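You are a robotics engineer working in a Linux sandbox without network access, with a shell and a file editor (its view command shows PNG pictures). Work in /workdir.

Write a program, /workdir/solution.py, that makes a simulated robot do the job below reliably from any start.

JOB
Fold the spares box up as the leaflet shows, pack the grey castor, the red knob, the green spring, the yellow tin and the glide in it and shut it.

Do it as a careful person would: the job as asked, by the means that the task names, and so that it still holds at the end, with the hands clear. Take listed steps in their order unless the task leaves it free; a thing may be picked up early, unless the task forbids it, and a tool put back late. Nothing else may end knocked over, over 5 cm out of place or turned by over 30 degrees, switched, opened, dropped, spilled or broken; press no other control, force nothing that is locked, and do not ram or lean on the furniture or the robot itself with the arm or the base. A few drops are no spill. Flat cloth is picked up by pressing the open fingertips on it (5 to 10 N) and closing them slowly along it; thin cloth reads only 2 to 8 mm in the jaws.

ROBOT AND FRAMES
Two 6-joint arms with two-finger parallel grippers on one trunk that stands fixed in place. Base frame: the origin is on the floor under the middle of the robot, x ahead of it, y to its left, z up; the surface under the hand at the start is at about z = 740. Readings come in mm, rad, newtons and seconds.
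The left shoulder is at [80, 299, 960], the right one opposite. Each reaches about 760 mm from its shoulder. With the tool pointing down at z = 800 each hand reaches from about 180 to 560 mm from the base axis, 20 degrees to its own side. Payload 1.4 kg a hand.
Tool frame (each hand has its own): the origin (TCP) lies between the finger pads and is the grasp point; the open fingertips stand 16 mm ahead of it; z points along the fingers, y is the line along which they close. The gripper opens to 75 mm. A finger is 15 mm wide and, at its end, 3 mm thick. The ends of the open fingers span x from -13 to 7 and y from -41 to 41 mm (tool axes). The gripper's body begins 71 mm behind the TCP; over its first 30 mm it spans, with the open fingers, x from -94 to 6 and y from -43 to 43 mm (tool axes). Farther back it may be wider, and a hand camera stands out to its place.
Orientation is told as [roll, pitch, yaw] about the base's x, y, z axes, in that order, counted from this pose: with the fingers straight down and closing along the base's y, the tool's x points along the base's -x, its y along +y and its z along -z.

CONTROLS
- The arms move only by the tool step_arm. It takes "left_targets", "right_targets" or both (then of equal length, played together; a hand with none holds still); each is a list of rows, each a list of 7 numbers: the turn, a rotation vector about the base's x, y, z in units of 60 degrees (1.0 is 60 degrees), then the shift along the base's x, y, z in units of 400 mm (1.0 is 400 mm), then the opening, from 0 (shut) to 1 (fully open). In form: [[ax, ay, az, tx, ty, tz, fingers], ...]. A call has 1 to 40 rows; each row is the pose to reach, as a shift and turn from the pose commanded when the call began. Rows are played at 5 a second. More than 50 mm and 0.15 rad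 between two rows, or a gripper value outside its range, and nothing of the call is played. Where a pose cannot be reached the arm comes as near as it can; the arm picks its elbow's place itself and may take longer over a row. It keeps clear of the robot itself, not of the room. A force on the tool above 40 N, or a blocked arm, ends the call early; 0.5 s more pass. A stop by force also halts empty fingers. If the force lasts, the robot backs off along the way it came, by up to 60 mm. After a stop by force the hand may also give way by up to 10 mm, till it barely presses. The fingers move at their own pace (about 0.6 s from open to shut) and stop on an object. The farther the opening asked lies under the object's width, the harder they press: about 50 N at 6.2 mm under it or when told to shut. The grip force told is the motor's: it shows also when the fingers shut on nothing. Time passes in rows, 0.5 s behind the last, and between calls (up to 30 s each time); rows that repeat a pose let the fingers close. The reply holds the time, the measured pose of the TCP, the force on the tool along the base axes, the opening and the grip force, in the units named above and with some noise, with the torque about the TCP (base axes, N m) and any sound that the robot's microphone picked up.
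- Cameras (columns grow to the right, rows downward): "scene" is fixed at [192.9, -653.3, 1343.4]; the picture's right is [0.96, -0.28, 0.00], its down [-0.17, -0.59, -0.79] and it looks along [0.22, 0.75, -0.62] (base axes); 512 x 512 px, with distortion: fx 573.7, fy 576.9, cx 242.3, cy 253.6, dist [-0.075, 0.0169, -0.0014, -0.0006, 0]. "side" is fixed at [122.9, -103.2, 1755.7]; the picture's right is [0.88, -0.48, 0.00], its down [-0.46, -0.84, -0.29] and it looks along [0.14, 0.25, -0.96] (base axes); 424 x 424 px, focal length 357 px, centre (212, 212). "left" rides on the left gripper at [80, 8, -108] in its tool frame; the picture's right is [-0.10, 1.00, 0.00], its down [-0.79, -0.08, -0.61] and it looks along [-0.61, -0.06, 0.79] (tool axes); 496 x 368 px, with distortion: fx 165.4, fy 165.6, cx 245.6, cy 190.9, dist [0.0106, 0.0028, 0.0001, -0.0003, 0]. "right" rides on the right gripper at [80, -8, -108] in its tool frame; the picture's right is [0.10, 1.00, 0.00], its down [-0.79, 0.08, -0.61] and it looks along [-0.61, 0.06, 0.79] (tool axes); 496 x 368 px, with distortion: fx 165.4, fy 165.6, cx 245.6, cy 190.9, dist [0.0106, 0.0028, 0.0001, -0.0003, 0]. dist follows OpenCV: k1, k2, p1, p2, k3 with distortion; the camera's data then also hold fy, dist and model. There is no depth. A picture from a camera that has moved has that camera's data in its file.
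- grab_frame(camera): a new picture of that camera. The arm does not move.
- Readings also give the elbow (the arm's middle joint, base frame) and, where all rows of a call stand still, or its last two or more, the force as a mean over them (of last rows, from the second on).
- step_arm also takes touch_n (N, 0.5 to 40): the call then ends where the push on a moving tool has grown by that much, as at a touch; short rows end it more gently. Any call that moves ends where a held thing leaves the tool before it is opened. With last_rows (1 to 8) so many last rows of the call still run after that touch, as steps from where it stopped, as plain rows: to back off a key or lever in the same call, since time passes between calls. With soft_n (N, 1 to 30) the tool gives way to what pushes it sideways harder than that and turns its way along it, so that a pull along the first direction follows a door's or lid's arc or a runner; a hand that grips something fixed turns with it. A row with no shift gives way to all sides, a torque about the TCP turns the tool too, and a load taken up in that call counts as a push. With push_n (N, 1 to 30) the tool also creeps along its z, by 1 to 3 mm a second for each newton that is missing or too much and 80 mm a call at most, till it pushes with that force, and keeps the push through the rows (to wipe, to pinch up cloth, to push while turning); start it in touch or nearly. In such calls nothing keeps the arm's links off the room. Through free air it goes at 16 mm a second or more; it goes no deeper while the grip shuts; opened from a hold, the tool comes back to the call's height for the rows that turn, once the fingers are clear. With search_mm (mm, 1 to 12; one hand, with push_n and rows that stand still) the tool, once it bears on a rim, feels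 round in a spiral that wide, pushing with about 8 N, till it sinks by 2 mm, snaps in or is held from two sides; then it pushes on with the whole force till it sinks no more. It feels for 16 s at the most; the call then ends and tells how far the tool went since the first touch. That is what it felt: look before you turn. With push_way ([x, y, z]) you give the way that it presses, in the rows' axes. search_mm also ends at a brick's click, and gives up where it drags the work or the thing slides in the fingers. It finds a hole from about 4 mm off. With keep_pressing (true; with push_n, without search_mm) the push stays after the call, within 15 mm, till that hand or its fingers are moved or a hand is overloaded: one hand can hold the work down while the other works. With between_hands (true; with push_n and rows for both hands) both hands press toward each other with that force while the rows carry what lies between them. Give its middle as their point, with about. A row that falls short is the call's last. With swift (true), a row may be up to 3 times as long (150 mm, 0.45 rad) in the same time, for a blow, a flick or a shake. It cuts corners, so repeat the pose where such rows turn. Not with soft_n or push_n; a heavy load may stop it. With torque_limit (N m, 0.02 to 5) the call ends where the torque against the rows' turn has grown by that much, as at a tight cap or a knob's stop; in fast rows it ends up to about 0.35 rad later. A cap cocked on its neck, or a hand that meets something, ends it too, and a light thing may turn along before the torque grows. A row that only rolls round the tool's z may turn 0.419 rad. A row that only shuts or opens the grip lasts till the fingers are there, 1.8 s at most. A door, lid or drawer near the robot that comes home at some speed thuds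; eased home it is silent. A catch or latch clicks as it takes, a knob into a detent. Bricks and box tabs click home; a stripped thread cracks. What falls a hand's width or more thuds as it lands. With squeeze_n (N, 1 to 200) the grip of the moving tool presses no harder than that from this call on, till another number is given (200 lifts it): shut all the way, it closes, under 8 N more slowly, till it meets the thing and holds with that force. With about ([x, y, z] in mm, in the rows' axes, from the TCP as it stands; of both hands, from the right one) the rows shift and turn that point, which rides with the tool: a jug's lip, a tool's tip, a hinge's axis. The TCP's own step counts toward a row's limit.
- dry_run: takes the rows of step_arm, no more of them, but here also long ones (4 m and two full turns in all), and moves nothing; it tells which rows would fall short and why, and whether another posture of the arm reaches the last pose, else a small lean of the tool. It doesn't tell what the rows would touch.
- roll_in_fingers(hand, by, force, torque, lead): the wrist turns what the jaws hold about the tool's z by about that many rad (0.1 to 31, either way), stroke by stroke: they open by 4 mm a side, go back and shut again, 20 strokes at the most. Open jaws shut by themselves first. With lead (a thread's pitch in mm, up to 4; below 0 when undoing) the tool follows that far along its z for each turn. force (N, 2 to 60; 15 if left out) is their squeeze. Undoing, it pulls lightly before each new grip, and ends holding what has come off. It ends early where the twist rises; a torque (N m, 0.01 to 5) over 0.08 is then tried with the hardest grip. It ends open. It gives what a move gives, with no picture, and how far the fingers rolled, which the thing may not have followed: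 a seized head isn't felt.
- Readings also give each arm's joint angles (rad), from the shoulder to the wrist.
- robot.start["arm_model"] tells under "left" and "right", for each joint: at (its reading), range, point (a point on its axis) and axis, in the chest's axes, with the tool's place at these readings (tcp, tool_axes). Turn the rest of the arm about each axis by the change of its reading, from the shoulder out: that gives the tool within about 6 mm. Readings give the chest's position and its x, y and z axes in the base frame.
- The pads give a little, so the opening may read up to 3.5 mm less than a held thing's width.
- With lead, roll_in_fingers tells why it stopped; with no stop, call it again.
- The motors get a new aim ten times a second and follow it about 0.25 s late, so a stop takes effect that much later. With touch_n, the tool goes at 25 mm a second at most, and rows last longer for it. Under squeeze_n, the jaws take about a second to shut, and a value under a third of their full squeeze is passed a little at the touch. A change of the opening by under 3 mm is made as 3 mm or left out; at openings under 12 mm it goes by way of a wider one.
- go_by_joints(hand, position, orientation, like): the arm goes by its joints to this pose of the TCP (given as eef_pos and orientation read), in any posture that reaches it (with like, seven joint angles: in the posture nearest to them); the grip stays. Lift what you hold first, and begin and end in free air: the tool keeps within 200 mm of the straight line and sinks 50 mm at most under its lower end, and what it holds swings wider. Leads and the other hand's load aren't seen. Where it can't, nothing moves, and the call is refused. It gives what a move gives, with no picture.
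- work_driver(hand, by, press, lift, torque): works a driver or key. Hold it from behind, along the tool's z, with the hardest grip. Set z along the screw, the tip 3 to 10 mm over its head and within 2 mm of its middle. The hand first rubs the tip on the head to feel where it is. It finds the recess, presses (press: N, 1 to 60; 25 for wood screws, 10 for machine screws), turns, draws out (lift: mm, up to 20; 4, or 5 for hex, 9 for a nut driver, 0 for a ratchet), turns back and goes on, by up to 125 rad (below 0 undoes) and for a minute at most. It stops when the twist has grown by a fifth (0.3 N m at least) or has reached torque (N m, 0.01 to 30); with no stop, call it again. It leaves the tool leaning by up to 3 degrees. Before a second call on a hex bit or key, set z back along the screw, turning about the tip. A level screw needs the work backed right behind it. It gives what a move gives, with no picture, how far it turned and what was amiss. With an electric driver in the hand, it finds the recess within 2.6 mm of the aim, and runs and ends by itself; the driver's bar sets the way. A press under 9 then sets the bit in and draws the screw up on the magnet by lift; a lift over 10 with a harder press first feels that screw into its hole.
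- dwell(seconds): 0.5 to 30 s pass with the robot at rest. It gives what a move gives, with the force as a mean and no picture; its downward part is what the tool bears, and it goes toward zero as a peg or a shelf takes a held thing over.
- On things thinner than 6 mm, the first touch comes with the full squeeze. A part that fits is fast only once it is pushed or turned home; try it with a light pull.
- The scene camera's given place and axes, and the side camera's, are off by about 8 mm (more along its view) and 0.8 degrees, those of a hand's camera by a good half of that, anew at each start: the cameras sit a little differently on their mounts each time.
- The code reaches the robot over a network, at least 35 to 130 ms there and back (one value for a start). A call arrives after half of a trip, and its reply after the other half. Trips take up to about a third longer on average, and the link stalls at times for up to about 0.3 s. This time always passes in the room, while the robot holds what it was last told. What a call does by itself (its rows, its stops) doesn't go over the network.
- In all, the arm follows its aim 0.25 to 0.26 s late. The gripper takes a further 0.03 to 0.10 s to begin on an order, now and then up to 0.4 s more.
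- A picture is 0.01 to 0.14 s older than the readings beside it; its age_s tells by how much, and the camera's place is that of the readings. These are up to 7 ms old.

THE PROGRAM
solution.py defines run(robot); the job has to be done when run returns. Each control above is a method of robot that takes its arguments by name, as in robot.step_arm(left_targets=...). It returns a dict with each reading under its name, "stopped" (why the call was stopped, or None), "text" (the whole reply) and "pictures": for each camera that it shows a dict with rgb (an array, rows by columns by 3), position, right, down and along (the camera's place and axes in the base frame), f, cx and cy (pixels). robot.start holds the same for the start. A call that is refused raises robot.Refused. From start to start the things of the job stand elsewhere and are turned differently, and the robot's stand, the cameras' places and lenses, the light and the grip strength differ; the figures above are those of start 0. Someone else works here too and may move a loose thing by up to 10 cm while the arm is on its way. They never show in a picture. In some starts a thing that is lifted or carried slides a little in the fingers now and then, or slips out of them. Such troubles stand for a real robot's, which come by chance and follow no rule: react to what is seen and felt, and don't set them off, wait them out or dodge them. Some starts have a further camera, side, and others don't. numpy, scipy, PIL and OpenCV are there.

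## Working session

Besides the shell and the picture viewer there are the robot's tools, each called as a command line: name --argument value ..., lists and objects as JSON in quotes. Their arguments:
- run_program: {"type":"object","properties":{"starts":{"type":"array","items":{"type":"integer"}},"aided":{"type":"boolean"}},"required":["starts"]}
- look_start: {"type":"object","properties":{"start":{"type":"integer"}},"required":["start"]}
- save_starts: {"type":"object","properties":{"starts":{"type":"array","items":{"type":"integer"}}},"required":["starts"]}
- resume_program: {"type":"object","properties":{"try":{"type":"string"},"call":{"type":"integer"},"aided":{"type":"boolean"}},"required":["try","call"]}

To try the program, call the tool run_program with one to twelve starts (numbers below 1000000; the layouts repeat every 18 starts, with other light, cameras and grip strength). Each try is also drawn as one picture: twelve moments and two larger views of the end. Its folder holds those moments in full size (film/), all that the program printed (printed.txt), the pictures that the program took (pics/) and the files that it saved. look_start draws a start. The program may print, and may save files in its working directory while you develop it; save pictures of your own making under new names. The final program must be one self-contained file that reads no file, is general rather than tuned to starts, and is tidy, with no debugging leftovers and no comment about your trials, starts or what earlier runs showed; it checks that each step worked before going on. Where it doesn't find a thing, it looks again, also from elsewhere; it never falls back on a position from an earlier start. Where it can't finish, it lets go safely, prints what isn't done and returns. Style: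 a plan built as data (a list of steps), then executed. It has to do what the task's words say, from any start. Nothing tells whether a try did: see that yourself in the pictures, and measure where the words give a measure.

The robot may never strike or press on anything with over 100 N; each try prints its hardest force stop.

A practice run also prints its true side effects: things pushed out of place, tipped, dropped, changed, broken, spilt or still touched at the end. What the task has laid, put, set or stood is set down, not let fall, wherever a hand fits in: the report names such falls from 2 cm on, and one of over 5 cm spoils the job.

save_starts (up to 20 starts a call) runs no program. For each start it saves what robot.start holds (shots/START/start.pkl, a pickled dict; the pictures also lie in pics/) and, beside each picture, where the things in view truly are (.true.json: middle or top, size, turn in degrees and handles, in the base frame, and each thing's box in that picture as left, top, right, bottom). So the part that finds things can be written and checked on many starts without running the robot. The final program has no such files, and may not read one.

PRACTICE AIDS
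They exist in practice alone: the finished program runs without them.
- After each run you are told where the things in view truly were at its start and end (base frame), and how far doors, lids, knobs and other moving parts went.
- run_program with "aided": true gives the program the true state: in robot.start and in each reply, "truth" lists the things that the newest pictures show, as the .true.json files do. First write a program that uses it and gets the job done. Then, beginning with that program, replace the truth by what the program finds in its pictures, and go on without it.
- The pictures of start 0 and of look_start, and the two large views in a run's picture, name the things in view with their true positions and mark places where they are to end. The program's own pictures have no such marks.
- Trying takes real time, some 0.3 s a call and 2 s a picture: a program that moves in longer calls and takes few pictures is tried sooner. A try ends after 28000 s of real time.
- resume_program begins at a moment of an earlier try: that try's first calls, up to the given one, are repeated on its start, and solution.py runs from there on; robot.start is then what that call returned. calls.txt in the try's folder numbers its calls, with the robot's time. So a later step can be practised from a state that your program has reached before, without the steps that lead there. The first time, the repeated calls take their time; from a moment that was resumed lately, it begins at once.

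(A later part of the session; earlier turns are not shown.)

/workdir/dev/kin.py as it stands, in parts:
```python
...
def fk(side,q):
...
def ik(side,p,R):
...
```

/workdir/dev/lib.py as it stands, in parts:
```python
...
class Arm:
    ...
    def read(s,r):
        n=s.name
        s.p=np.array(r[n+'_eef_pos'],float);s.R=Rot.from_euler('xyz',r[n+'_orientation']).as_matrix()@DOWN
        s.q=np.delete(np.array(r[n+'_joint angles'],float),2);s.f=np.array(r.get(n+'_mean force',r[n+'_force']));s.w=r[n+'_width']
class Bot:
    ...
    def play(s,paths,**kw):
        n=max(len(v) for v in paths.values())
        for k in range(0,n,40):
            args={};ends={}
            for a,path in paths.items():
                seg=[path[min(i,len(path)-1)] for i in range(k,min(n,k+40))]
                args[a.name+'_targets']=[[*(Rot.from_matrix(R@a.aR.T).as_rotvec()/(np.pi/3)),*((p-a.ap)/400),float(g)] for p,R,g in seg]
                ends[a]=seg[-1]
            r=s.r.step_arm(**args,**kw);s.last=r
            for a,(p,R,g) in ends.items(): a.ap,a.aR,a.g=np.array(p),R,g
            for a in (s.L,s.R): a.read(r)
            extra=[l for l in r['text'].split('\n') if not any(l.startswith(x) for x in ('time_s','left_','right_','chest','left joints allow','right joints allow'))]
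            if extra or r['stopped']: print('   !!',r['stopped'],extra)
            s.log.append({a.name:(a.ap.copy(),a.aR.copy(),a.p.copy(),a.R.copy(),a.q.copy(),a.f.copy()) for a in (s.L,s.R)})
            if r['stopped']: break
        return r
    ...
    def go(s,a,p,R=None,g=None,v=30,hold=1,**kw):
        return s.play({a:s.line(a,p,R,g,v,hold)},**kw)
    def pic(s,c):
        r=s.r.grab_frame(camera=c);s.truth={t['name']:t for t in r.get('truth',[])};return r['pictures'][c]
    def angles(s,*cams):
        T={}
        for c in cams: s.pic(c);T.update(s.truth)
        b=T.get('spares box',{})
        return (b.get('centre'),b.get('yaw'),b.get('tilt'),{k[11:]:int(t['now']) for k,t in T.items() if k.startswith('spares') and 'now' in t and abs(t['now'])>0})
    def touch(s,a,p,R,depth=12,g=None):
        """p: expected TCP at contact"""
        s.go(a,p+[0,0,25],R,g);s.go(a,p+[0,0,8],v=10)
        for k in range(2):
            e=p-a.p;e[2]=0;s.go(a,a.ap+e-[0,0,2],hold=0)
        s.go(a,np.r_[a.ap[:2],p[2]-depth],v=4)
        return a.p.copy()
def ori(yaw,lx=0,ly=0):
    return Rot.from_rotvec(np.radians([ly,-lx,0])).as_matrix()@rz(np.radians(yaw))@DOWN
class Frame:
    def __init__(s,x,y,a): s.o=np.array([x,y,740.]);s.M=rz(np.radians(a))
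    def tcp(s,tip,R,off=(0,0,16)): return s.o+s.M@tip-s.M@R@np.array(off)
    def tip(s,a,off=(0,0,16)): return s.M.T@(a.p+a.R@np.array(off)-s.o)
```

View /workdir/tmp/a.png

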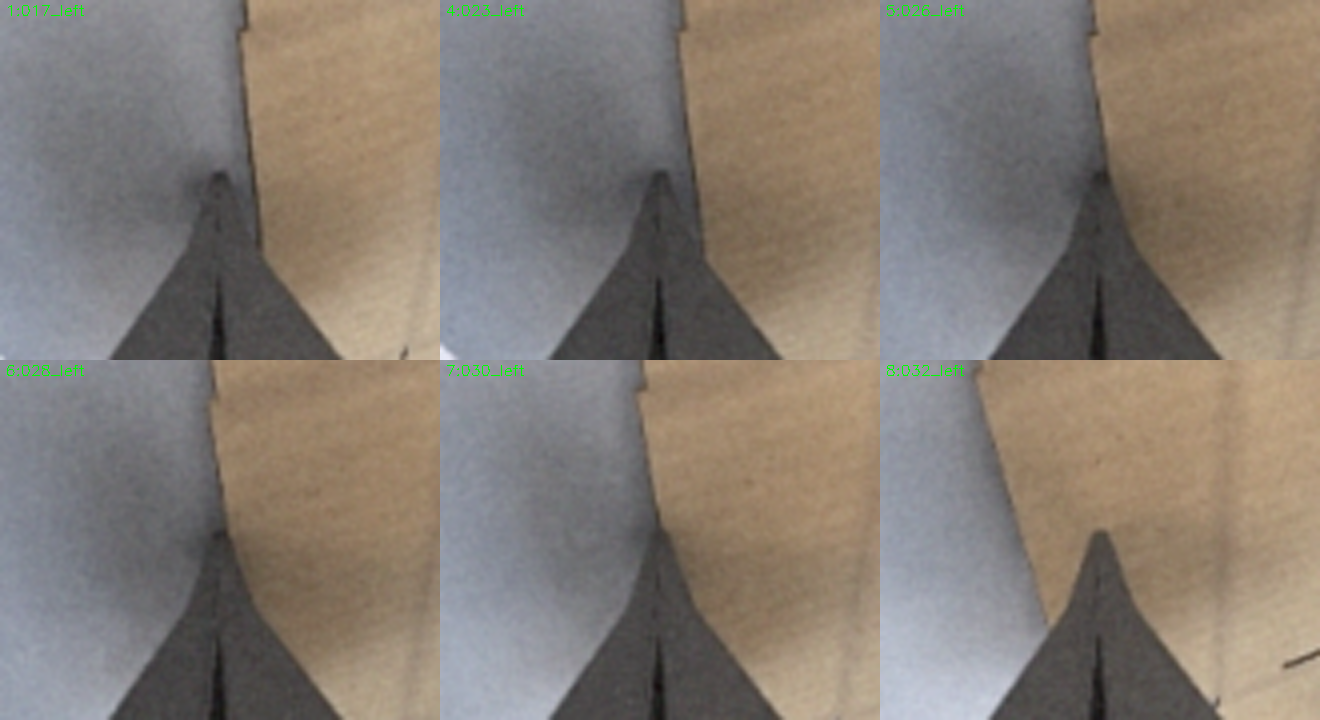

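```bash
cd /workdir; cat >> dev/kin.py <<'E'
def jac(side,q,off=np.zeros(3)):
    p,R=fk(side,q);J=np.zeros((6,6))
    for j in range(6):
        d=np.zeros(6);d[j]=1e-5;p2,R2=fk(side,q+d)
        J[:3,j]=(p2+R2@off-p-R@off)/1e-2;J[3:,j]=Rot.from_matrix(R2@R.T).as_rotvec()/1e-5
    return J
E
cat > tmp/an.py <<'E'
import sys; sys.path.insert(0,'/workdir/dev')
from kin import *
import pickle
log=pickle.load(open('runs/003_start0/log.pkl','rb'))
for h,s in (('left',1),('right',-1)):
  A=[];b=[];D=[];prev=None
  for l in log:
    ap,aR,p,R,q,f=l[h];qa=ik(s,ap,aR)
    A.append((np.linalg.inv(jac(s,q).T)*(q-qa))[:3]);b.append(f)
    if prev is not None and len(A)<48: D.append((q-prev,qa-q))
    prev=q
  A=np.vstack(A);b=np.concatenate(b);k=np.linalg.lstsq(A,b,rcond=None)[0];print(k,np.std(A@k-b),np.std(b))
  D=np.array(D)
  for j in range(6):
    u=D[:,0,j]>.004;d=D[:,0,j]<-.004
    print(j,np.round([D[u,1,j].mean()*1e3,D[u,1,j].std()*1e3,D[d,1,j].mean()*1e3,D[d,1,j].std()*1e3],1))
E
python3 tmp/an.py
```

```text
[ 14.4  48.7  24.3 -12.4  29.1  -0.9] 1.1814224935396307 1.643926823608029
0 [ 2.1  3.8 -5.2  4.4]
1 [ 8.7  5.3 -6.3  9.1]
2 [ 3.6  5.3 -7.4  5.1]
3 [ 5.1  6.1 -3.   6.8]
4 [ 4.6  4.5 -5.9  2.8]
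5 [ 5.5  4.9 -6.4  3.7]
[28.4 46.5 15.5 31.5 -1.4 -4.4] 0.9718702707629964 2.080833896285144
0 [ 4.8  3.  -4.2  4.2]
1 [ 10.    2.6 -10.8   5.8]
2 [ 5.5  5.8 -8.2  4.9]
3 [ 5.4  5.1 -4.9  4.7]
4 [ 7.   1.7 -7.7  3.4]
5 [ 6.7  4.  -6.   4.7]
```

```bash
cd /workdir; python3 - <<'E'
s=open('dev/lib.py').read()
s=s.replace("s.log.append({a.name:(a.ap.copy(),a.aR.copy(),a.p.copy(),a.R.copy(),a.q.copy(),a.f.copy()) for a in (s.L,s.R)})","s.log.append({a.name:(a.ap.copy(),a.aR.copy(),a.p.copy(),a.R.copy(),a.q.copy(),a.f.copy(),r[a.name+'_ft_torque']) for a in (s.L,s.R)});pickle.dump(s.log,open('log.pkl','wb'))")
s=s.replace("if 'now' in t and abs(t['now'])>0","XX").replace("abs(t['now'])>0","abs(t['now'])>=.5")
s=s.replace("return (b.get('centre'),b.get('yaw'),b.get('tilt'),{k[11:]:int(t['now'])","return (*b.get('centre',[]),b.get('yaw'),b.get('tilt'),{k[11:]:round(t['now'])")
s=s.replace("""class Frame:""","""def land(B,a,p,R,g,press=2):
    B.go(a,p+[0,0,25],R,g);B.go(a,p+[0,0,7],v=8)
    for k in range(2):
        e=p-a.p;e[2]=0;B.go(a,a.ap+e-[0,0,1.5],hold=0)
    for k in range(12):
        z=a.p[2];B.go(a,a.ap-[0,0,3],hold=0)
        if z-a.p[2]<.8 and k>0: break
    return a.p.copy()
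class Frame:""")
open('dev/lib.py','w').write(s)
E
cat > solution.py <<'E'
import sys; sys.path.insert(0,'/workdir/dev')
from lib import *
def run(robot):
    B=Bot(robot);L,R=B.L,B.R
    out=open('out.txt','w')
    def P(*a): print(*a,file=out,flush=True)
    F=Frame(447,-7,-8)
    B.go(L,[300,300,900],ori(-40),0)
    o=ori(60,10,20);B.go(R,F.tcp([30,-50,80],o),F.M@o,0)
    B.touch(R,F.tcp([30,-50,3],o),F.M@o,40);P('hold',F.tip(R),R.f)
    for lean,g,pre in ((20,1,14),(40,1,14),(8,1,20),(-10,1,20)):
        o=ori(-90,lean,-10);Rw=F.M@o
        off=(0,-37.5*g,16)
        if lean<0: off=(0,41,16)
        B.go(L,F.tcp([-158,30,60],o,off),Rw,g)
        land(B,L,F.tcp([-158,30,0],o,off),Rw,g);t=F.tip(L,off);P('down',lean,t,L.f,L.ap-L.p);B.pic('left')
        a0=L.ap.copy()
        for x,h in [(pre/2,1),(pre,3),(pre+4,6),(pre+4,9),(pre+4,12),(pre+5,16),(pre+6,22),(pre+8,30)]:
            B.go(L,a0+F.M@[x,0,h],v=3);an=B.angles('left');P(x,h,F.tip(L,off),F.M.T@L.f,an)
        if an[-1].get('left side',0)>5: break
        B.go(L,L.ap+[0,0,30])
    else: return
    z=t[2]
    for x,h in [(-120,30),(-110,40),(-95,42),(-80,40),(-65,30),(-55,20)]:
        B.go(L,F.tcp([x,30,z+h],o,off),v=5);P(x,h,F.tip(L,off),F.M.T@L.f,B.angles('left'))
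        B.go(L,F.tcp([-100,30,z+45],o,off) if x>-100 else L.ap,v=10);B.go(L,F.tcp([-150,30,z+20],o,off),v=10);P('  back',B.angles('left'))
        B.go(L,F.tcp([-125,30,z+32],o,off),v=10)
        if x>-100: B.go(L,F.tcp([-100,30,z+42],o,off),v=10)
E
```

```text
(no output)
```

run_program --starts '[13]' --aided true

```text
start 13: the program ran to its end; ended at 93 s after 111 calls; force stops 0; side effects: spares pack is still touched; picture: runs/008_start13/film.png
truly, at the start (base frame, mm): spares box middle [447.0, -7.0, 741.0], turned -8.0 degrees; grey castor middle [350.0, -300.0, 760.0], turned -85.0 degrees; spares box inside top [447.0, -6.0, 743.0], turned -8.0 degrees; red knob middle [505.0, -276.0, 756.0], turned -177.0 degrees; green spring middle [330.0, -375.0, 753.0], turned -130.0 degrees; yellow tin middle [299.0, 302.0, 751.0], turned 9.0 degrees; glide middle [272.0, 389.0, 760.0], turned 79.0 degrees; spares box left back ear middle [340.0, 112.0, 741.0], turned to 0.0 degrees (shut 90.0, open 0.0); spares box inner wall middle [423.0, -168.0, 741.0], turned to -0.0 degrees (shut 90.0, open 0.0); spares box wall top middle [427.0, -139.0, 741.0], turned to -0.0 degrees (shut 90.0, open 0.0); spares box left front ear middle [310.0, -91.0, 741.0], turned to -0.0 degrees (shut 90.0, open 0.0); spares box front wall middle [432.0, -110.0, 741.0], turned to -0.0 degrees (shut 90.0, open 0.0); spares box left side middle [325.0, 11.0, 741.0], turned to 0.0 degrees (shut 90.0, open 0.0); grey castor wheels middle [327.0, -302.0, 760.0], turned to -0.0 degrees (shut 0.0, open 360.0); spares box left lid wing middle [366.0, 211.0, 741.0], turned to 0.0 degrees (shut 90.0, open 0.0); spares box back wall middle [462.0, 95.0,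 741.0], turned to -0.0 degrees (shut 90.0, open 0.0)
truly, at the end (base frame, mm): spares box middle [456.0, -3.0, 741.0], turned -8.0 degrees; grey castor middle [350.0, -300.0, 760.0], turned -85.0 degrees; spares box inside top [457.0, -1.0, 743.0], turned -8.0 degrees; red knob middle [505.0, -276.0, 756.0], turned -177.0 degrees; green spring middle [330.0, -375.0, 753.0], turned -130.0 degrees; yellow tin middle [299.0, 302.0, 751.0], turned 9.0 degrees; glide middle [272.0, 389.0, 760.0], turned 79.0 degrees; spares box front wall middle [441.0, -105.0, 741.0], turned to 0.0 degrees (shut 90.0, open 0.0); spares box wall top middle [437.0, -134.0, 742.0], turned to -0.0 degrees (shut 90.0, open 0.0); spares box left side middle [334.0, 15.0, 742.0], turned to 0.7 degrees (shut 90.0, open 0.0); spares box right front ear middle [563.0, -122.0, 742.0], turned to 0.0 degrees (shut 90.0, open 0.0); spares box inner wall middle [433.0, -163.0, 742.0], turned to -0.0 degrees (shut 90.0, open 0.0); spares box left back ear middle [350.0, 117.0, 742.0], turned to 0.0 degrees (shut 90.0, open 0.0); spares box right side middle [578.0, -20.0, 742.0], turned to 0.1 degrees (shut 90.0, open 0.0); spares box left front ear middle [320.0, -86.0, 742.0], turned to 0.0 degrees (shut 90.0, open 0.0); spares box back wall middle [471.0, 100.0, 741.0], turned to 0.0 degrees (shut 90.0, open 0.0)
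truly, parts that move: spares box left back ear turns from 90 (shut) to 0 (open) degrees: 0 at the start, 0 to 0 on the way, 0 at the end; spares box inner wall turns from 90 (shut) to 0 (open) degrees: -0 at the start, -0 to -0 on the way, -0 at the end; spares box wall top turns from 90 (shut) to 0 (open) degrees: -0 at the start, -0 to -0 on the way, -0 at the end; spares box left front ear turns from 90 (shut) to 0 (open) degrees: -0 at the start, -0 to -0 on the way, 0 at the end; spares box front wall turns from 90 (shut) to 0 (open) degrees: -0 at the start, -0 to -0 on the way, 0 at the end; spares box left side turns from 90 (shut) to 0 (open) degrees: 0 at the start, 0 to 0.7 on the way, 0.7 at the end; grey castor wheels turns from 0 (shut) to 360 (open) degrees: -0 at the start, -0 to -0 on the way, -0 at the end; spares box left lid wing turns from 90 (shut) to 0 (open) degrees: 0 at the start, 0 to 0 on the way, 0 at the end
```

```bash
cd /workdir; cat runs/008*/out.txt
```

```text
hold [ 30.3 -49.4   2.8] [-9.1 -6.5 18.7]
down 20 [-157.5   29.7    2.7] [-2.7  2.2  5.9] [-1.4  0.9 -7.6]
7.0 1 [-156.5   30.9    2.7] [-4.5  1.7  6.8] (447.0, -7.0, 741.0, -8.0, 0, {})
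14 3 [-155.9   31.3    2.5] [-5.9  1.7  6.5] (447.0, -7.0, 741.0, -8.0, 0, {})
18 6 [-152.2   32.8    3. ] [-4.2  2.   4.4] (449.0, -7.0, 741.0, -9.0, 0, {})
18 9 [-152.1   32.9    3.2] [-4.1  1.6  1.5] (449.0, -7.0, 741.0, -9.0, 0, {})
18 12 [-152.    32.9    3.5] [-4.2  0.1 -0.5] (449.0, -7.0, 741.0, -9.0, 0, {})
19 16 [-151.6   33.8    3.9] [-2.  -0.1 -1.5] (449.0, -6.0, 741.0, -9.0, 0, {})
20 22 [-146.5   33.    11.1] [-0.4 -1.  -2. ] (449.0, -6.0, 741.0, -9.0, 0, {})
22 30 [-142.3   30.6   18.5] [ 0.  -0.1 -2.2] (449.0, -6.0, 741.0, -9.0, 0, {})
down 40 [-157.4   30.4    2.8] [-3.   2.4  8.2] [-1.9  1.4 -8. ]
7.0 1 [-156.5   30.4    3. ] [-6.1  1.6  7.2] (449.0, -6.0, 741.0, -9.0, 0, {})
14 3 [-149.2   30.5    3.2] [-5.   0.8  7.1] (453.0, -5.0, 741.0, -9.0, 0, {})
18 6 [-146.8   30.6    3.4] [-4.7  1.4  4.8] (455.0, -4.0, 741.0, -9.0, 0, {})
18 9 [-146.4   30.8    3.6] [-3.9  1.6  2.7] (455.0, -3.0, 741.0, -9.0, 0, {})
18 12 [-146.4   31.1    3.8] [-3.4  0.5 -0.5] (455.0, -3.0, 741.0, -9.0, 0, {})
19 16 [-146.6   34.9    4.1] [-1.7  0.2 -2.6] (455.0, -3.0, 741.0, -9.0, 0, {})
20 22 [-142.7   33.    13. ] [-0.3 -0.3 -3.1] (455.0, -3.0, 741.0, -9.0, 0, {})
22 30 [-140.8   34.4   21. ] [-0.3 -0.2 -2.2] (455.0, -3.0, 741.0, -9.0, 0, {})
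down 8 [-158.7   31.     2.4] [-2.   2.4  5.4] [ 1.1  0.7 -7.5]
10.0 1 [-157.8   31.7    2.5] [-5.5  1.   3.7] (456.0, -3.0, 741.0, -8.0, 0, {})
20 3 [-148.    32.5    2.5] [-4.   2.4  2.5] (456.0, -3.0, 741.0, -8.0, 0, {})
24 6 [-145.1   32.3    2.7] [-4.7  1.3  1.2] (456.0, -3.0, 741.0, -8.0, 0, {})
24 9 [-144.9   32.3    3.3] [-4.   1.3  0.3] (456.0, -3.0, 741.0, -8.0, 0, {'left side': 0})
24 12 [-145.2   32.5    3.8] [-3.4  0.6 -1.5] (456.0, -3.0, 741.0, -8.0, 0, {'left side': 0})
25 16 [-144.8   33.     5.4] [-3.2  0.  -1.1] (456.0, -3.0, 741.0, -8.0, 0, {'left side': 1})
26 22 [-137.5   32.    10.8] [-0.7 -0.6 -2.6] (456.0, -3.0, 741.0, -8.0, 0, {'left side': 1})
28 30 [-135.1   32.3   18.5] [-0.9 -0.1 -1. ] (456.0, -3.0, 741.0, -8.0, 0, {'left side': 1})
down -10 [-157.4   30.1    1.7] [-0.5  1.5  4.9] [-3.7  1.  -6.4]
10.0 1 [-155.6   31.8    1.6] [-4.3  0.8  2.8] (456.0, -3.0, 741.0, -8.0, 0, {'left side': 1})
20 3 [-151.5   31.7    2. ] [-6.2  0.8  3.7] (456.0, -3.0, 741.0, -8.0, 0, {'left side': 1})
24 6 [-146.3   31.8    2.5] [-4.2  0.6  2. ] (456.0, -3.0, 741.0, -8.0, 0, {})
24 9 [-146.4   31.9    3.1] [-2.8  0.9  0.4] (456.0, -3.0, 741.0, -8.0, 0, {})
24 12 [-146.4   32.     3.6] [-2.8  0.8 -0.8] (456.0, -3.0, 741.0, -8.0, 0, {})
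25 16 [-145.7   32.4    5.9] [-1.9 -0.7 -1.1] (456.0, -3.0, 741.0, -8.0, 0, {'left side': 1})
26 22 [-141.    31.7   10.2] [-0.7 -0.3 -2.3] (456.0, -3.0, 741.0, -8.0, 0, {'left side': 1})
28 30 [-139.    31.4   17.8] [-0.   0.2 -2.3] (456.0, -3.0, 741.0, -8.0, 0, {'left side': 1})
```

```bash
cd /workdir; cat > tmp/an.py <<'E'
import sys; sys.path.insert(0,'/workdir/dev')
from kin import *
import pickle
np.set_printoptions(precision=2)
log=pickle.load(open('runs/008_start13/log.pkl','rb'))
for h,s in (('left',1),('right',-1)):
  T=[];Lg=[]
  for l in log:
    ap,aR,p,R,q,f,t=l[h];qa=ik(s,ap,aR)
    T.append(jac(s,q).T@np.r_[f,t]);Lg.append(q-qa)
  T=np.array(T);Lg=np.array(Lg)
  for j in range(6):
    c=np.polyfit(Lg[:,j],T[:,j],1);print(h,j,c,np.std(np.polyval(c,Lg[:,j])-T[:,j]).round(3),np.std(T[:,j]).round(3))
  if s<0:
    for i in range(1,9):print(Lg[i]*1e3,T[i],log[i][h][5],log[i][h][6])
E
python3 tmp/an.py
```

```text
left 0 [44.29  0.07] 0.219 0.32
left 1 [40.68  0.01] 0.447 0.687
left 2 [81.39  0.34] 0.42 0.753
left 3 [24.81 -0.04] 0.4 0.492
left 4 [15.23  0.01] 0.169 0.203
left 5 [17.07 -0.02] 0.061 0.11
right 0 [179.01   0.39] 0.265 0.307
right 1 [76.86  0.47] 0.376 1.6
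right 2 [89.2   0.12] 0.328 0.589
right 3 [15.12  0.01] 0.226 0.417
right 4 [-2.54 -0.05] 0.088 0.089
right 5 [3.71 0.06] 0.038 0.038
[ -0.15 -16.    14.88   2.83   3.83  10.53] [0.06 0.47 1.29 0.97 0.02 0.13] [-3.5 -1.7  0.1] [-0.06, 0.01, -0.07]
[ -2.15 -14.58  -6.6    8.9    5.83   8.53] [ 0.53 -0.67 -0.27  0.05 -0.17  0.11] [-1.   0.9  1.7] [-0.05, 0.0, -0.07]
[ -2.15 -14.98  -3.92   9.6    5.83   8.53] [ 0.15 -0.6  -0.36 -0.01 -0.05  0.07] [0.  0.5 1.5] [-0.08, 0.09, -0.05]
[ -2.88 -13.1   -5.99  10.24   4.89   5.93] [ 0.45 -0.91 -0.47 -0.02 -0.14  0.06] [-0.6  0.8  2.2] [-0.06, 0.02, -0.02]
[ -3.52 -12.66  -7.62   8.71   4.33   6.36] [ 0.17 -0.46 -0.38 -0.12  0.    0.02] [0.2 0.6 0.9] [-0.08, -0.01, -0.03]
[ -3.52 -90.3  -12.    91.73   4.33   6.36] [-0.47 -6.13 -0.51  1.8   0.01  0.1 ] [-9.1 -6.5 18.7] [-0.06, -0.01, 0.04]
[ -3.52 -90.3  -12.    93.73   2.33   6.36] [-0.41 -5.76 -0.32  1.88 -0.    0.15] [-9.  -6.2 18. ] [-0.11, 0.07, 0.0]
[ -3.52 -90.3  -12.    93.73   1.33   6.36] [-0.11 -5.57  0.19  2.21 -0.12  0.16] [-10.6  -6.5  18.2] [-0.09, 0.04, 0.04]
```

```bash
cd /workdir; cat >> dev/lib.py <<'E'
KP=np.array([75,72,75,21,18,15.]);FR=np.array([4,9,6,5,6,6.])*1e-3
def aimfor(a,p,R,f,ff,off=(0,0,16)):
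    q=ik(a.side,p,R)
    return fk(a.side,q+jac(a.side,q,np.array(off,float))[:3].T@np.array(f,float)/KP+ff)
def fpath(a,p,R=None,f=(0,0,0),g=None,v=30,hold=1,off=(0,0,16),fr=1):
    if not hasattr(a,'dp'): a.dp,a.dR,a.df,a.ff=a.ap,a.aR,np.zeros(3),np.zeros(6)
    R=a.dR if R is None else R;g=a.g if g is None else g;p=np.array(p,float);f=np.array(f,float)
    rv=Rot.from_matrix(R@a.dR.T).as_rotvec();d=p-a.dp
    n=int(max(np.linalg.norm(d)/v,np.linalg.norm(rv)/.11,np.linalg.norm(f-a.df)/5))+1
    q0=ik(a.side,a.dp,a.dR);out=[]
    for k in range(1,n+1):
        pk=a.dp+d*k/n;Rk=Rot.from_rotvec(rv*k/n).as_matrix()@a.dR;q=ik(a.side,pk,Rk)
        a.ff=np.clip(a.ff+(q-q0)*3,-FR,FR);q0=q
        out.append((*aimfor(a,pk,Rk,a.df+(f-a.df)*k/n,a.ff*fr,off),g))
    a.dp,a.dR,a.df=p,R,f
    return out+[out[-1]]*hold
def fgo(B,a,*A,**K): return B.play({a:fpath(a,*A,**K)})
def fland(B,a,p,R,g,off=(0,0,16)):
    fgo(B,a,p+[0,0,30],R,g=g);fgo(B,a,p+[0,0,8],v=8)
    e=p-a.p;e[2]=0;p=p+e*.7
    for k in range(12):
        z=a.p[2];fgo(B,a,np.r_[p[:2],a.dp[2]-3],hold=0)
        if z-a.p[2]<1 and k>0: break
    a.dp=a.p.copy()
    return a.p.copy()
E
cat > solution.py <<'E'
import sys; sys.path.insert(0,'/workdir/dev')
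from lib import *
def run(robot):
    B=Bot(robot);L,R=B.L,B.R
    out=open('out.txt','w')
    def P(*a): print(*a,file=out,flush=True)
    F=Frame(447,-7,-8)
    fgo(B,L,[300,300,900],ori(-40),g=0)
    o=ori(60,10,20);fgo(B,R,F.tcp([30,-50,80],o),F.M@o,g=0)
    p=fland(B,R,F.tcp([30,-50,3],o),F.M@o,0);fgo(B,R,p,f=[0,0,-25]);P('hold',F.tip(R),R.f)
    for lean,g,N in ((12,1,5),(12,1,9),(30,1,9),(0,1,9),(25,0,9)):
        o=ori(-90,lean,-5);Rw=F.M@o
        off=(0,-37.5*g,16)
        fgo(B,L,F.tcp([-160,30,60],o,off),Rw,g=g)
        p=fland(B,L,F.tcp([-160,30,0],o,off),Rw,g);t=F.tip(L,off);P('down',lean,N,t,L.f,L.ap-L.p)
        fgo(B,L,p+F.M@[8,0,0],f=F.M@[N,0,-1.5],v=2,off=off);p=L.dp=L.p.copy();P(F.tip(L,off),F.M.T@L.f,B.angles('left'))
        for x,h in [(0,0),(0,2),(0,4),(0,6),(1,9),(2,13),(4,18),(7,25)]:
            fgo(B,L,p+F.M@[x,0,h],f=F.M@[N if h<15 else 2,0,0],v=3,off=off);an=B.angles('left');P(x,h,F.tip(L,off),F.M.T@L.f,an)
        if an[-1].get('left side',0)>5: break
        fgo(B,L,L.dp+[0,0,30])
    else: return
    z=t[2]
    for x,h in [(-120,30),(-110,40),(-95,42),(-80,40),(-65,30),(-55,20)]:
        fgo(B,L,F.tcp([x,30,z+h],o,off),v=5);P(x,h,F.tip(L,off),F.M.T@L.f,B.angles('left'))
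        fgo(B,L,F.tcp([-100,30,z+45],o,off) if x>-100 else L.dp,v=10);fgo(B,L,F.tcp([-150,30,z+20],o,off),v=10);P('  back',B.angles('left'))
        fgo(B,L,F.tcp([-125,30,z+32],o,off),v=10)
        if x>-100: fgo(B,L,F.tcp([-100,30,z+42],o,off),v=10)
E
```

```text
(no output)
```

run_program --starts '[13]' --aided true

```text
start 13: the program ran to its end; ended at 104 s after 134 calls; force stops 0; side effects: spares pack is still touched; picture: runs/009_start13/film.png
truly, at the start (base frame, mm): spares box middle [447.0, -7.0, 741.0], turned -8.0 degrees; grey castor middle [350.0, -300.0, 760.0], turned -85.0 degrees; spares box inside top [447.0, -6.0, 743.0], turned -8.0 degrees; red knob middle [505.0, -276.0, 756.0], turned -177.0 degrees; green spring middle [330.0, -375.0, 753.0], turned -130.0 degrees; yellow tin middle [299.0, 302.0, 751.0], turned 9.0 degrees; glide middle [272.0, 389.0, 760.0], turned 79.0 degrees; spares box left back ear middle [340.0, 112.0, 741.0], turned to 0.0 degrees (shut 90.0, open 0.0); spares box inner wall middle [423.0, -168.0, 741.0], turned to -0.0 degrees (shut 90.0, open 0.0); spares box wall top middle [427.0, -139.0, 741.0], turned to -0.0 degrees (shut 90.0, open 0.0); spares box left front ear middle [310.0, -91.0, 741.0], turned to -0.0 degrees (shut 90.0, open 0.0); spares box front wall middle [432.0, -110.0, 741.0], turned to -0.0 degrees (shut 90.0, open 0.0); spares box left side middle [325.0, 11.0, 741.0], turned to 0.0 degrees (shut 90.0, open 0.0); grey castor wheels middle [327.0, -302.0, 760.0], turned to -0.0 degrees (shut 0.0, open 360.0); spares box left lid wing middle [366.0, 211.0, 741.0], turned to 0.0 degrees (shut 90.0, open 0.0); spares box back wall middle [462.0, 95.0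, 741.0], turned to -0.0 degrees (shut 90.0, open 0.0)
truly, at the end (base frame, mm): spares box middle [448.0, -7.0, 741.0], turned -9.0 degrees; grey castor middle [350.0, -300.0, 760.0], turned -85.0 degrees; spares box inside top [449.0, -5.0, 743.0], turned -9.0 degrees; red knob middle [505.0, -276.0, 756.0], turned -177.0 degrees; green spring middle [330.0, -375.0, 753.0], turned -130.0 degrees; yellow tin middle [299.0, 302.0, 751.0], turned 9.0 degrees; glide middle [272.0, 389.0, 760.0], turned 79.0 degrees; spares box front wall middle [433.0, -109.0, 742.0], turned to 0.1 degrees (shut 90.0, open 0.0); spares box wall top middle [428.0, -138.0, 742.0], turned to -0.0 degrees (shut 90.0, open 0.0); spares box right front ear middle [554.0, -127.0, 742.0], turned to 0.0 degrees (shut 90.0, open 0.0); spares box inner wall middle [423.0, -167.0, 742.0], turned to -0.0 degrees (shut 90.0, open 0.0); spares box left back ear middle [343.0, 113.0, 742.0], turned to -0.0 degrees (shut 90.0, open 0.0); spares box left side middle [327.0, 12.0, 741.0], turned to 0.0 degrees (shut 90.0, open 0.0); spares box right side middle [570.0, -26.0, 741.0], turned to 0.0 degrees (shut 90.0, open 0.0); spares box left front ear middle [311.0, -89.0, 742.0], turned to 0.0 degrees (shut 90.0, open 0.0); spares box back wall middle [464.0, 95.0, 741.0], turned to 0.0 degrees (shut 90.0, open 0.0)
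truly, parts that move: spares box left back ear turns from 90 (shut) to 0 (open) degrees: 0 at the start, 0 to 0 on the way, -0 at the end; spares box inner wall turns from 90 (shut) to 0 (open) degrees: -0 at the start, -0 to -0 on the way, -0 at the end; spares box wall top turns from 90 (shut) to 0 (open) degrees: -0 at the start, -0 to -0 on the way, -0 at the end; spares box left front ear turns from 90 (shut) to 0 (open) degrees: -0 at the start, -0 to -0 on the way, 0 at the end; spares box front wall turns from 90 (shut) to 0 (open) degrees: -0 at the start, -0 to 0.1 on the way, 0.1 at the end; spares box left side turns from 90 (shut) to 0 (open) degrees: 0 at the start, 0 to 5.4 on the way, 0 at the end; grey castor wheels turns from 0 (shut) to 360 (open) degrees: -0 at the start, -0 to -0 on the way, -0 at the end; spares box left lid wing turns from 90 (shut) to 0 (open) degrees: 0 at the start, 0 to 0 on the way, 0 at the end
   !! None ['left hand out of reach, approached as far as the arm can: row 2 (row 2: the arm would meet the other arm; short by 8.0 mm and 0.017 rad)']
   !! None ['left hand out of reach, approached as far as the arm can: row 1 (row 1: the arm would meet the other arm; short by 8.0 mm and 0.0 rad)']
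   !! None ["left hand out of reach, approached as far as the arm can: row 4 (row 4: the arm would meet the robot's body; short by 10.0 mm and 0.07 rad)"]
   !! None ["left hand out of reach, approached as far as the arm can: row 1 (row 1: the arm would meet the robot's body; short by 5.0 mm and 0.0 rad)"]
   !! None ["left hand out of reach, approached as far as the arm can: row 1 (row 1: the arm would meet the robot's body; short by 13.0 mm and 0.017 rad)"]
   !! None ["left hand out of reach, approached as far as the arm can: row 1 (row 1: the arm would meet the robot's body; short by 6.0 mm and 0.017 rad)"]
   !! None ["left hand out of reach, approached as far as the arm can: row 2 (row 2: the arm would meet the robot's body; short by 12.0 mm and 0.017 rad)"]
```

```bash
cd /workdir; cat runs/009*/out.txt
```

```text
hold [ 23.8 -54.6  -5.6] [-1.5 -1.5 29.4]
down 12 5 [-160.5   30.5    0.9] [-2.7  3.7  5.8] [-1.   1.2 -8.9]
[-152.5   32.1    2. ] [-3.8  0.7  2.3] (447.0, -7.0, 741.0, -8.0, 0, {})
0 0 [-152.2   32.3    2.3] [-4.3 -0.1 -0.7] (447.0, -7.0, 741.0, -8.0, 0, {})
0 2 [-152.1   32.3    3.5] [-2.8 -0.2 -2.6] (447.0, -7.0, 741.0, -9.0, 0, {'left side': 1})
0 4 [-151.9   32.1    6.3] [-2.2 -2.1 -3.7] (447.0, -7.0, 741.0, -9.0, 0, {'left side': 4})
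0 6 [-151.7   32.3    7.2] [-1.7 -1.6 -3.5] (447.0, -7.0, 741.0, -9.0, 0, {'left side': 5})
1 9 [-133.1   26.7   17. ] [-1.2 -0.9 -2.7] (447.0, -7.0, 741.0, -9.0, 0, {'left side': 1})
2 13 [-129.5   25.1   21.1] [-0.9 -0.4 -2. ] (447.0, -7.0, 741.0, -9.0, 0, {'left side': 1})
4 18 [-137.9   30.3   22.9] [ 2.1 -2.1 -2. ] (447.0, -7.0, 741.0, -9.0, 0, {'left side': 1})
7 25 [-136.9   30.7   27.8] [-0.2 -0.  -2.2] (447.0, -7.0, 741.0, -9.0, 0, {'left side': 1})
down 12 9 [-159.8   30.3    1.4] [-0.7 -0.2  4.4] [-0.5  3.1 -6.4]
[-150.9   31.4    3.5] [-9.6  2.9  0.6] (448.0, -7.0, 741.0, -9.0, 0, {'left side': 1})
0 0 [-150.4   31.4    5. ] [-6.7 -0.3 -1. ] (448.0, -7.0, 741.0, -9.0, 0, {'left side': 2})
0 2 [-149.8   31.7    5.9] [-4.4 -2.  -4. ] (448.0, -7.0, 741.0, -9.0, 0, {'left side': 2})
0 4 [-149.8   31.7    8.6] [-4.3 -1.6 -3.8] (448.0, -7.0, 741.0, -9.0, 0, {'left side': 5})
0 6 [-113.4   23.1   20.7] [ 0.6 -2.2 -3.1] (448.0, -7.0, 741.0, -9.0, 0, {'left side': 0})
1 9 [-108.8   20.7   26.3] [-0.6 -1.2 -2.5] (448.0, -7.0, 741.0, -9.0, 0, {'left side': 0})
2 13 [-106.3   20.3   30.9] [ 1.  -1.5 -3. ] (448.0, -7.0, 741.0, -9.0, 0, {'left side': 0})
4 18 [-131.4   29.    26.4] [2.9 0.4 0.8] (448.0, -7.0, 741.0, -9.0, 0, {'left side': 0})
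7 25 [-133.7   32.1   28.8] [-0.6  0.6 -1.5] (448.0, -7.0, 741.0, -9.0, 0, {'left side': 0})
down 30 9 [-159.5   31.6    1.6] [-1.9 -0.5  4.8] [-0.2  2.5 -6.2]
[-150.9   33.2    2.5] [-10.2   2.4   1.4] (448.0, -7.0, 741.0, -9.0, 0, {})
0 0 [-150.6   33.4    3. ] [-9.6  1.5  0.9] (448.0, -7.0, 741.0, -9.0, 0, {'left side': 0})
0 2 [-150.2   33.4    4.1] [-6.6 -0.6 -4. ] (448.0, -7.0, 741.0, -9.0, 0, {'left side': 1})
0 4 [-150.2   33.3    6.3] [-6.3 -0.2 -2.2] (448.0, -7.0, 741.0, -9.0, 0, {'left side': 3})
0 6 [-150.    33.2    8.3] [-5.9 -0.5 -2.9] (448.0, -7.0, 741.0, -9.0, 0, {'left side': 5})
1 9 [-115.1   20.8   32.6] [-0.1 -0.3 -0.7] (448.0, -7.0, 741.0, -9.0, 0, {'left side': 0})
2 13 [-113.8   21.5   34.8] [-2.2  2.7 -1.4] (448.0, -7.0, 741.0, -9.0, 0, {'left side': 0})
4 18 [-132.    30.    26.6] [ 2.  -2.1 -1.4] (448.0, -7.0, 741.0, -9.0, 0, {'left side': 0})
7 25 [-133.7   32.8   30. ] [ 0.9 -0.4 -1.9] (448.0, -7.0, 741.0, -9.0, 0, {'left side': 0})
down 0 9 [-160.2   29.7    3.3] [-0.8 -0.6  3.9] [-1.5  4.  -8.7]
[-149.2   26.2    4.8] [-2.7  1.   1. ] (448.0, -7.0, 741.0, -9.0, 0, {})
0 0 [-149.    26.2    4.7] [-2.9  1.6  0.8] (448.0, -7.0, 741.0, -9.0, 0, {})
0 2 [-148.4   26.     5.3] [ 2.6 -2.2 -1.8] (448.0, -7.0, 741.0, -9.0, 0, {})
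0 4 [-147.6   25.8    8.3] [ 1.5 -0.9 -1.6] (448.0, -7.0, 741.0, -9.0, 0, {})
0 6 [-148.2   26.1    9.6] [ 0.2 -2.1 -2.7] (448.0, -7.0, 741.0, -9.0, 0, {})
1 9 [-148.8   27.8   11.6] [ 0.2 -1.3 -1.2] (448.0, -7.0, 741.0, -9.0, 0, {})
2 13 [-148.1   27.3   14.8] [ 0.1  0.8 -1.8] (448.0, -7.0, 741.0, -9.0, 0, {})
4 18 [-170.1   33.    17.5] [ 0.1 -0.2  1.1] (448.0, -7.0, 741.0, -9.0, 0, {})
7 25 [-174.5   36.4   18.7] [-0.1  1.3 -1.5] (448.0, -7.0, 741.0, -9.0, 0, {})
down 25 9 [-193.8   39.9   -0.7] [-11.5   4.2  21.6] [ 51.2 -21.8  -1.1]
[-197.7   37.5   -0.3] [-0.9 -1.4 11. ] (448.0, -7.0, 741.0, -9.0, 0, {})
0 0 [-197.7   37.5   -0.3] [-0.  -1.2 10.9] (448.0, -7.0, 741.0, -9.0, 0, {})
0 2 [-197.4   37.7    0.1] [ 0.5 -2.3  5.3] (448.0, -7.0, 741.0, -9.0, 0, {})
0 4 [-197.    37.4    0.1] [ 1.8 -2.   2.6] (448.0, -7.0, 741.0, -9.0, 0, {})
0 6 [-197.    37.4    0.2] [ 1.6 -2.4  2.2] (448.0, -7.0, 741.0, -9.0, 0, {})
1 9 [-199.8   37.4    0.6] [ 2.4 -2.6  2.3] (448.0, -7.0, 741.0, -9.0, 0, {})
2 13 [-203.8   38.1    1. ] [ 3.1 -2.9 -2. ] (448.0, -7.0, 741.0, -9.0, 0, {})
4 18 [-205.8   38.5    0.6] [-0.8  0.2  0.1] (448.0, -7.0, 741.0, -9.0, 0, {})
7 25 [-211.8   44.1    3.4] [ 1.  -1.6 -2.6] (448.0, -7.0, 741.0, -9.0, 0, {})
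```

```bash
cd /workdir; cat > solution.py <<'E'
import sys; sys.path.insert(0,'/workdir/dev')
from lib import *
def run(robot):
    B=Bot(robot);L,R=B.L,B.R
    out=open('out.txt','w')
    def P(*a): print(*a,file=out,flush=True)
    F=Frame(447,-7,-8)
    fgo(B,L,[300,300,900],ori(-40),g=0)
    o=ori(60,10,20);fgo(B,R,F.tcp([40,-65,80],o),F.M@o,g=0)
    p=fland(B,R,F.tcp([40,-65,3],o),F.M@o,0);fgo(B,R,p,f=[0,0,-22]);P('hold',F.tip(R),R.f)
    for lean,g,N,v in ((15,1,8,5),(25,1,10,10),(5,1,10,5),(15,1,6,10)):
        o=ori(-90,lean,-12);Rw=F.M@o
        off=(0,-37.5*g,16)
        fgo(B,L,F.tcp([-160,40,60],o,off),Rw,g=g)
        p=fland(B,L,F.tcp([-160,40,0],o,off),Rw,g);t=F.tip(L,off);P('down',lean,N,t,L.f,L.ap-L.p)
        fgo(B,L,p+F.M@[8,0,0],f=F.M@[N*.7,0,-2.5],v=2,off=off);p=L.dp=L.p.copy();P(F.tip(L,off),F.M.T@L.f,B.angles('left'))
        path=fpath(L,p,f=F.M@[N,0,0],hold=0,off=off)+fpath(L,p+F.M@[2,0,16],f=F.M@[N,0,1],v=v,hold=0,off=off)+fpath(L,p+F.M@[14,0,25],f=F.M@[1,0,0],v=v*1.5,hold=0,off=off)
        B.play({L:path});an=B.angles('left');P(F.tip(L,off),F.M.T@L.f,an)
        if an[-1].get('left side',0)>5: break
        fgo(B,L,L.dp+[0,0,30])
    else: return
    z=t[2]
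    for x,h in [(-120,30),(-110,40),(-95,42),(-80,40),(-65,30),(-55,20)]:
        fgo(B,L,F.tcp([x,40,z+h],o,off),v=5);P(x,h,F.tip(L,off),F.M.T@L.f,B.angles('left'))
        fgo(B,L,F.tcp([-100,40,z+45],o,off) if x>-100 else L.dp,v=10);fgo(B,L,F.tcp([-145,40,z+8],o,off),v=10);P('  back',B.angles('left'))
        fgo(B,L,F.tcp([-125,40,z+28],o,off),v=10)
        if x>-100: fgo(B,L,F.tcp([-100,40,z+42],o,off),v=10)
E
```

```text
(no output)
```

run_program --starts '[13]' --aided true

```text
start 13: the program crashed; ended at 43 s after 39 calls; force stops 0; side effects: spares pack is still touched; picture: runs/010_start13/film.png
truly, at the start (base frame, mm): spares box middle [447.0, -7.0, 741.0], turned -8.0 degrees; grey castor middle [350.0, -300.0, 760.0], turned -85.0 degrees; spares box inside top [447.0, -6.0, 743.0], turned -8.0 degrees; red knob middle [505.0, -276.0, 756.0], turned -177.0 degrees; green spring middle [330.0, -375.0, 753.0], turned -130.0 degrees; yellow tin middle [299.0, 302.0, 751.0], turned 9.0 degrees; glide middle [272.0, 389.0, 760.0], turned 79.0 degrees; spares box left back ear middle [340.0, 112.0, 741.0], turned to 0.0 degrees (shut 90.0, open 0.0); spares box inner wall middle [423.0, -168.0, 741.0], turned to -0.0 degrees (shut 90.0, open 0.0); spares box wall top middle [427.0, -139.0, 741.0], turned to -0.0 degrees (shut 90.0, open 0.0); spares box left front ear middle [310.0, -91.0, 741.0], turned to -0.0 degrees (shut 90.0, open 0.0); spares box front wall middle [432.0, -110.0, 741.0], turned to -0.0 degrees (shut 90.0, open 0.0); spares box left side middle [325.0, 11.0, 741.0], turned to 0.0 degrees (shut 90.0, open 0.0); grey castor wheels middle [327.0, -302.0, 760.0], turned to -0.0 degrees (shut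 0.0, open 360.0); spares box left lid wing middle [366.0, 211.0, 741.0], turned to 0.0 degrees (shut 90.0, open 0.0); spares box back wall middle [462.0, 95.0, 741.0], turned to -0.0 degrees (shut 90.0, open 0.0)
truly, at the end (base frame, mm): spares box middle [449.0, -6.0, 741.0], turned -9.0 degrees; grey castor middle [350.0, -300.0, 760.0], turned -85.0 degrees; spares box inside top [450.0, -5.0, 743.0], turned -9.0 degrees; red knob middle [505.0, -276.0, 756.0], turned -177.0 degrees; green spring middle [330.0, -375.0, 753.0], turned -130.0 degrees; yellow tin middle [299.0, 302.0, 751.0], turned 9.0 degrees; glide middle [272.0, 389.0, 760.0], turned 79.0 degrees; spares box front wall middle [432.0, -108.0, 742.0], turned to 0.9 degrees (shut 90.0, open 0.0); spares box left side middle [328.0, 14.0, 742.0], turned to -0.0 degrees (shut 90.0, open 0.0); spares box wall top middle [427.0, -138.0, 742.0], turned to -0.0 degrees (shut 90.0, open 0.0); spares box left back ear middle [345.0, 115.0, 742.0], turned to 0.0 degrees (shut 90.0, open 0.0); spares box right front ear middle [554.0, -128.0, 742.0], turned to 0.8 degrees (shut 90.0, open 0.0); spares box inner wall middle [423.0, -167.0, 743.0], turned to -0.0 degrees (shut 90.0, open 0.0); spares box back wall middle [466.0, 96.0, 742.0], turned to 0.0 degrees (shut 90.0, open 0.0); spares box right side middle [571.0, -26.0, 742.0], turned to 0.1 degrees (shut 90.0, open 0.0); spares box left front ear middle [311.0, -87.0, 742.0], turned to 0.3 degrees (shut 90.0, open 0.0)
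truly, parts that move: spares box left back ear turns from 90 (shut) to 0 (open) degrees: 0 at the start, 0 to 0 on the way, 0 at the end; spares box inner wall turns from 90 (shut) to 0 (open) degrees: -0 at the start, -0 to -0 on the way, -0 at the end; spares box wall top turns from 90 (shut) to 0 (open) degrees: -0 at the start, -0 to -0 on the way, -0 at the end; spares box left front ear turns from 90 (shut) to 0 (open) degrees: -0 at the start, -0 to 0.3 on the way, 0.3 at the end; spares box front wall turns from 90 (shut) to 0 (open) degrees: -0 at the start, -0 to 0.9 on the way, 0.9 at the end; spares box left side turns from 90 (shut) to 0 (open) degrees: 0 at the start, 0 to 0.2 on the way, -0 at the end; grey castor wheels turns from 0 (shut) to 360 (open) degrees: -0 at the start, -0 to -0 on the way, -0 at the end; spares box left lid wing turns from 90 (shut) to 0 (open) degrees: 0 at the start, 0 to 0 on the way, -0 at the end
Traceback (most recent call last):
  File "solution.py", line 18, in run
    B.play({L:path});an=B.angles('left');P(F.tip(L,off),F.M.T@L.f,an)
    ~~~~~~^^^^^^^^^^
  File "/workdir/dev/lib.py", line 21, in play
    r=s.r.step_arm(**args,**kw);s.last=r
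Refused: row 1 steps farther than a row can; nothing moved
```

```bash
cd /workdir; cat runs/010*/out.txt
```

```text
hold [ 36.1 -67.9  -0.9] [-1.6 -1.7 28.2]
down 15 8 [-160.6   40.3    3. ] [-1.4  1.4  5.7] [-1.2  0.9 -7.8]
[-152.    41.4    3.6] [-6.9  1.5  0.9] (447.0, -7.0, 741.0, -9.0, 0, {})
[-131.3   39.1   33.4] [-1.5  1.3  0.4] (448.0, -7.0, 742.0, -9.0, 0, {'front wall': 1, 'right front ear': 1})
down 25 10 [-162.    42.6    3.5] [-2.6  2.3  4.9] [ 1.7 -0.6 -4.7]
[-151.2   44.2    4.2] [-5.6  1.5  1. ] (448.0, -7.0, 742.0, -9.0, 0, {'front wall': 1, 'right front ear': 1})
[-130.3   41.2   37.4] [-3.7  2.4  0.5] (449.0, -6.0, 742.0, -9.0, 0, {'front wall': 1, 'right front ear': 1})
down 5 10 [-160.1   39.1    2.6] [-0.8  2.2  5.6] [-2.9  1.5 -7.8]
[-119.2   33.6   10.6] [-2.8  1.5  1. ] (449.0, -6.0, 741.0, -9.0, 0, {'front wall': 1, 'right front ear': 1})
```

```bash
cd /workdir; python3 - <<'E'
s=open('dev/lib.py').read()
s=s.replace("round(t['now'])","t['now']").replace("abs(t['now'])>=.5","abs(t['now'])>=.4")
s+='''
def lagf(a,off=(0,0,16)):
    qa=ik(a.side,a.ap,a.aR);J=jac(a.side,a.q,np.array(off,float))[:3]
    W=1/(KP*FR+.05)
    return np.linalg.lstsq(J.T*W[:,None],KP*(qa-a.q)*W,rcond=None)[0]
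'''
s=s.replace("""    q0=ik(a.side,a.dp,a.dR);out=[]""","""    q0=ik(a.side,a.dp,a.dR);out=[]
    if getattr(a,'tail',None) is None: a.tail=(a.ap,a.aR)""")
s=s.replace("""    a.dp,a.dR,a.df=p,R,f
    return out""","""    a.dp,a.dR,a.df=p,R,f
    res=[]
    for p1,R1,g1 in out:
        p0,R0=a.tail;rv=Rot.from_matrix(R1@R0.T).as_rotvec();m=int(max(np.linalg.norm(p1-p0)/48,np.linalg.norm(rv)/.145))+1
        res+=[(p0+(p1-p0)*k/m,Rot.from_rotvec(rv*k/m).as_matrix()@R0,g1) for k in range(1,m+1)];a.tail=(p1,R1)
    out=res
    return out""")
open('dev/lib.py','w').write(s)
E
cat > solution.py <<'E'
import sys; sys.path.insert(0,'/workdir/dev')
from lib import *
def run(robot):
    B=Bot(robot);L,R=B.L,B.R
    out=open('out.txt','w')
    def P(*a): print(*a,file=out,flush=True)
    F=Frame(447,-7,-8)
    fgo(B,R,[330,-300,900],ori(0),g=1)
    o=ori(-60,10,-20);fgo(B,L,F.tcp([-40,40,80],o),F.M@o,g=0)
    p=fland(B,L,F.tcp([-40,40,3],o),F.M@o,0);fgo(B,L,p,f=[0,0,-22]);P('hold',F.tip(L),L.f)
    for X,Y,Ln,lean,N in ((-120,-132,59,8,5),(0,-190,113,8,5)):
        o=ori(0,5,lean);Rw=F.M@o
        off=(0,-37.5,16)
        fgo(B,R,F.tcp([X,Y-10,80],o,off),Rw,g=1)
        p=fland(B,R,F.tcp([X,Y-10,0],o,off),Rw,1);t=F.tip(R,off);P('down',lean,N,t,R.f)
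        fgo(B,R,p+F.M@[0,8,0],f=F.M@[0,N*.7,-2.5],v=2,off=off);p=R.dp=R.p.copy();P(F.tip(R,off),F.M.T@R.f,B.angles('right'))
        for th in (0,2,4,6,9,12,16,20,25,30,36):
            a=np.radians(th*(59/Ln)**.5)
            fgo(B,R,p+F.M@[0,Ln*(1-np.cos(a)),Ln*np.sin(a)],f=F.M@[0,N*np.cos(a),-N*np.sin(a)+(.7 if th else 0)],off=off,hold=0);an=B.angles('right');P(th,F.tip(R,off),F.M.T@R.f,F.M.T@lagf(R,off),an[2:])
            if F.tip(R,off)[1]>Y+Ln*(1-np.cos(a))+12: break
        fgo(B,R,R.dp+F.M@[0,-15,0]);P('released',B.angles('right'))
        fgo(B,R,R.dp+[0,0,50])
E
```

```text
(no output)
```

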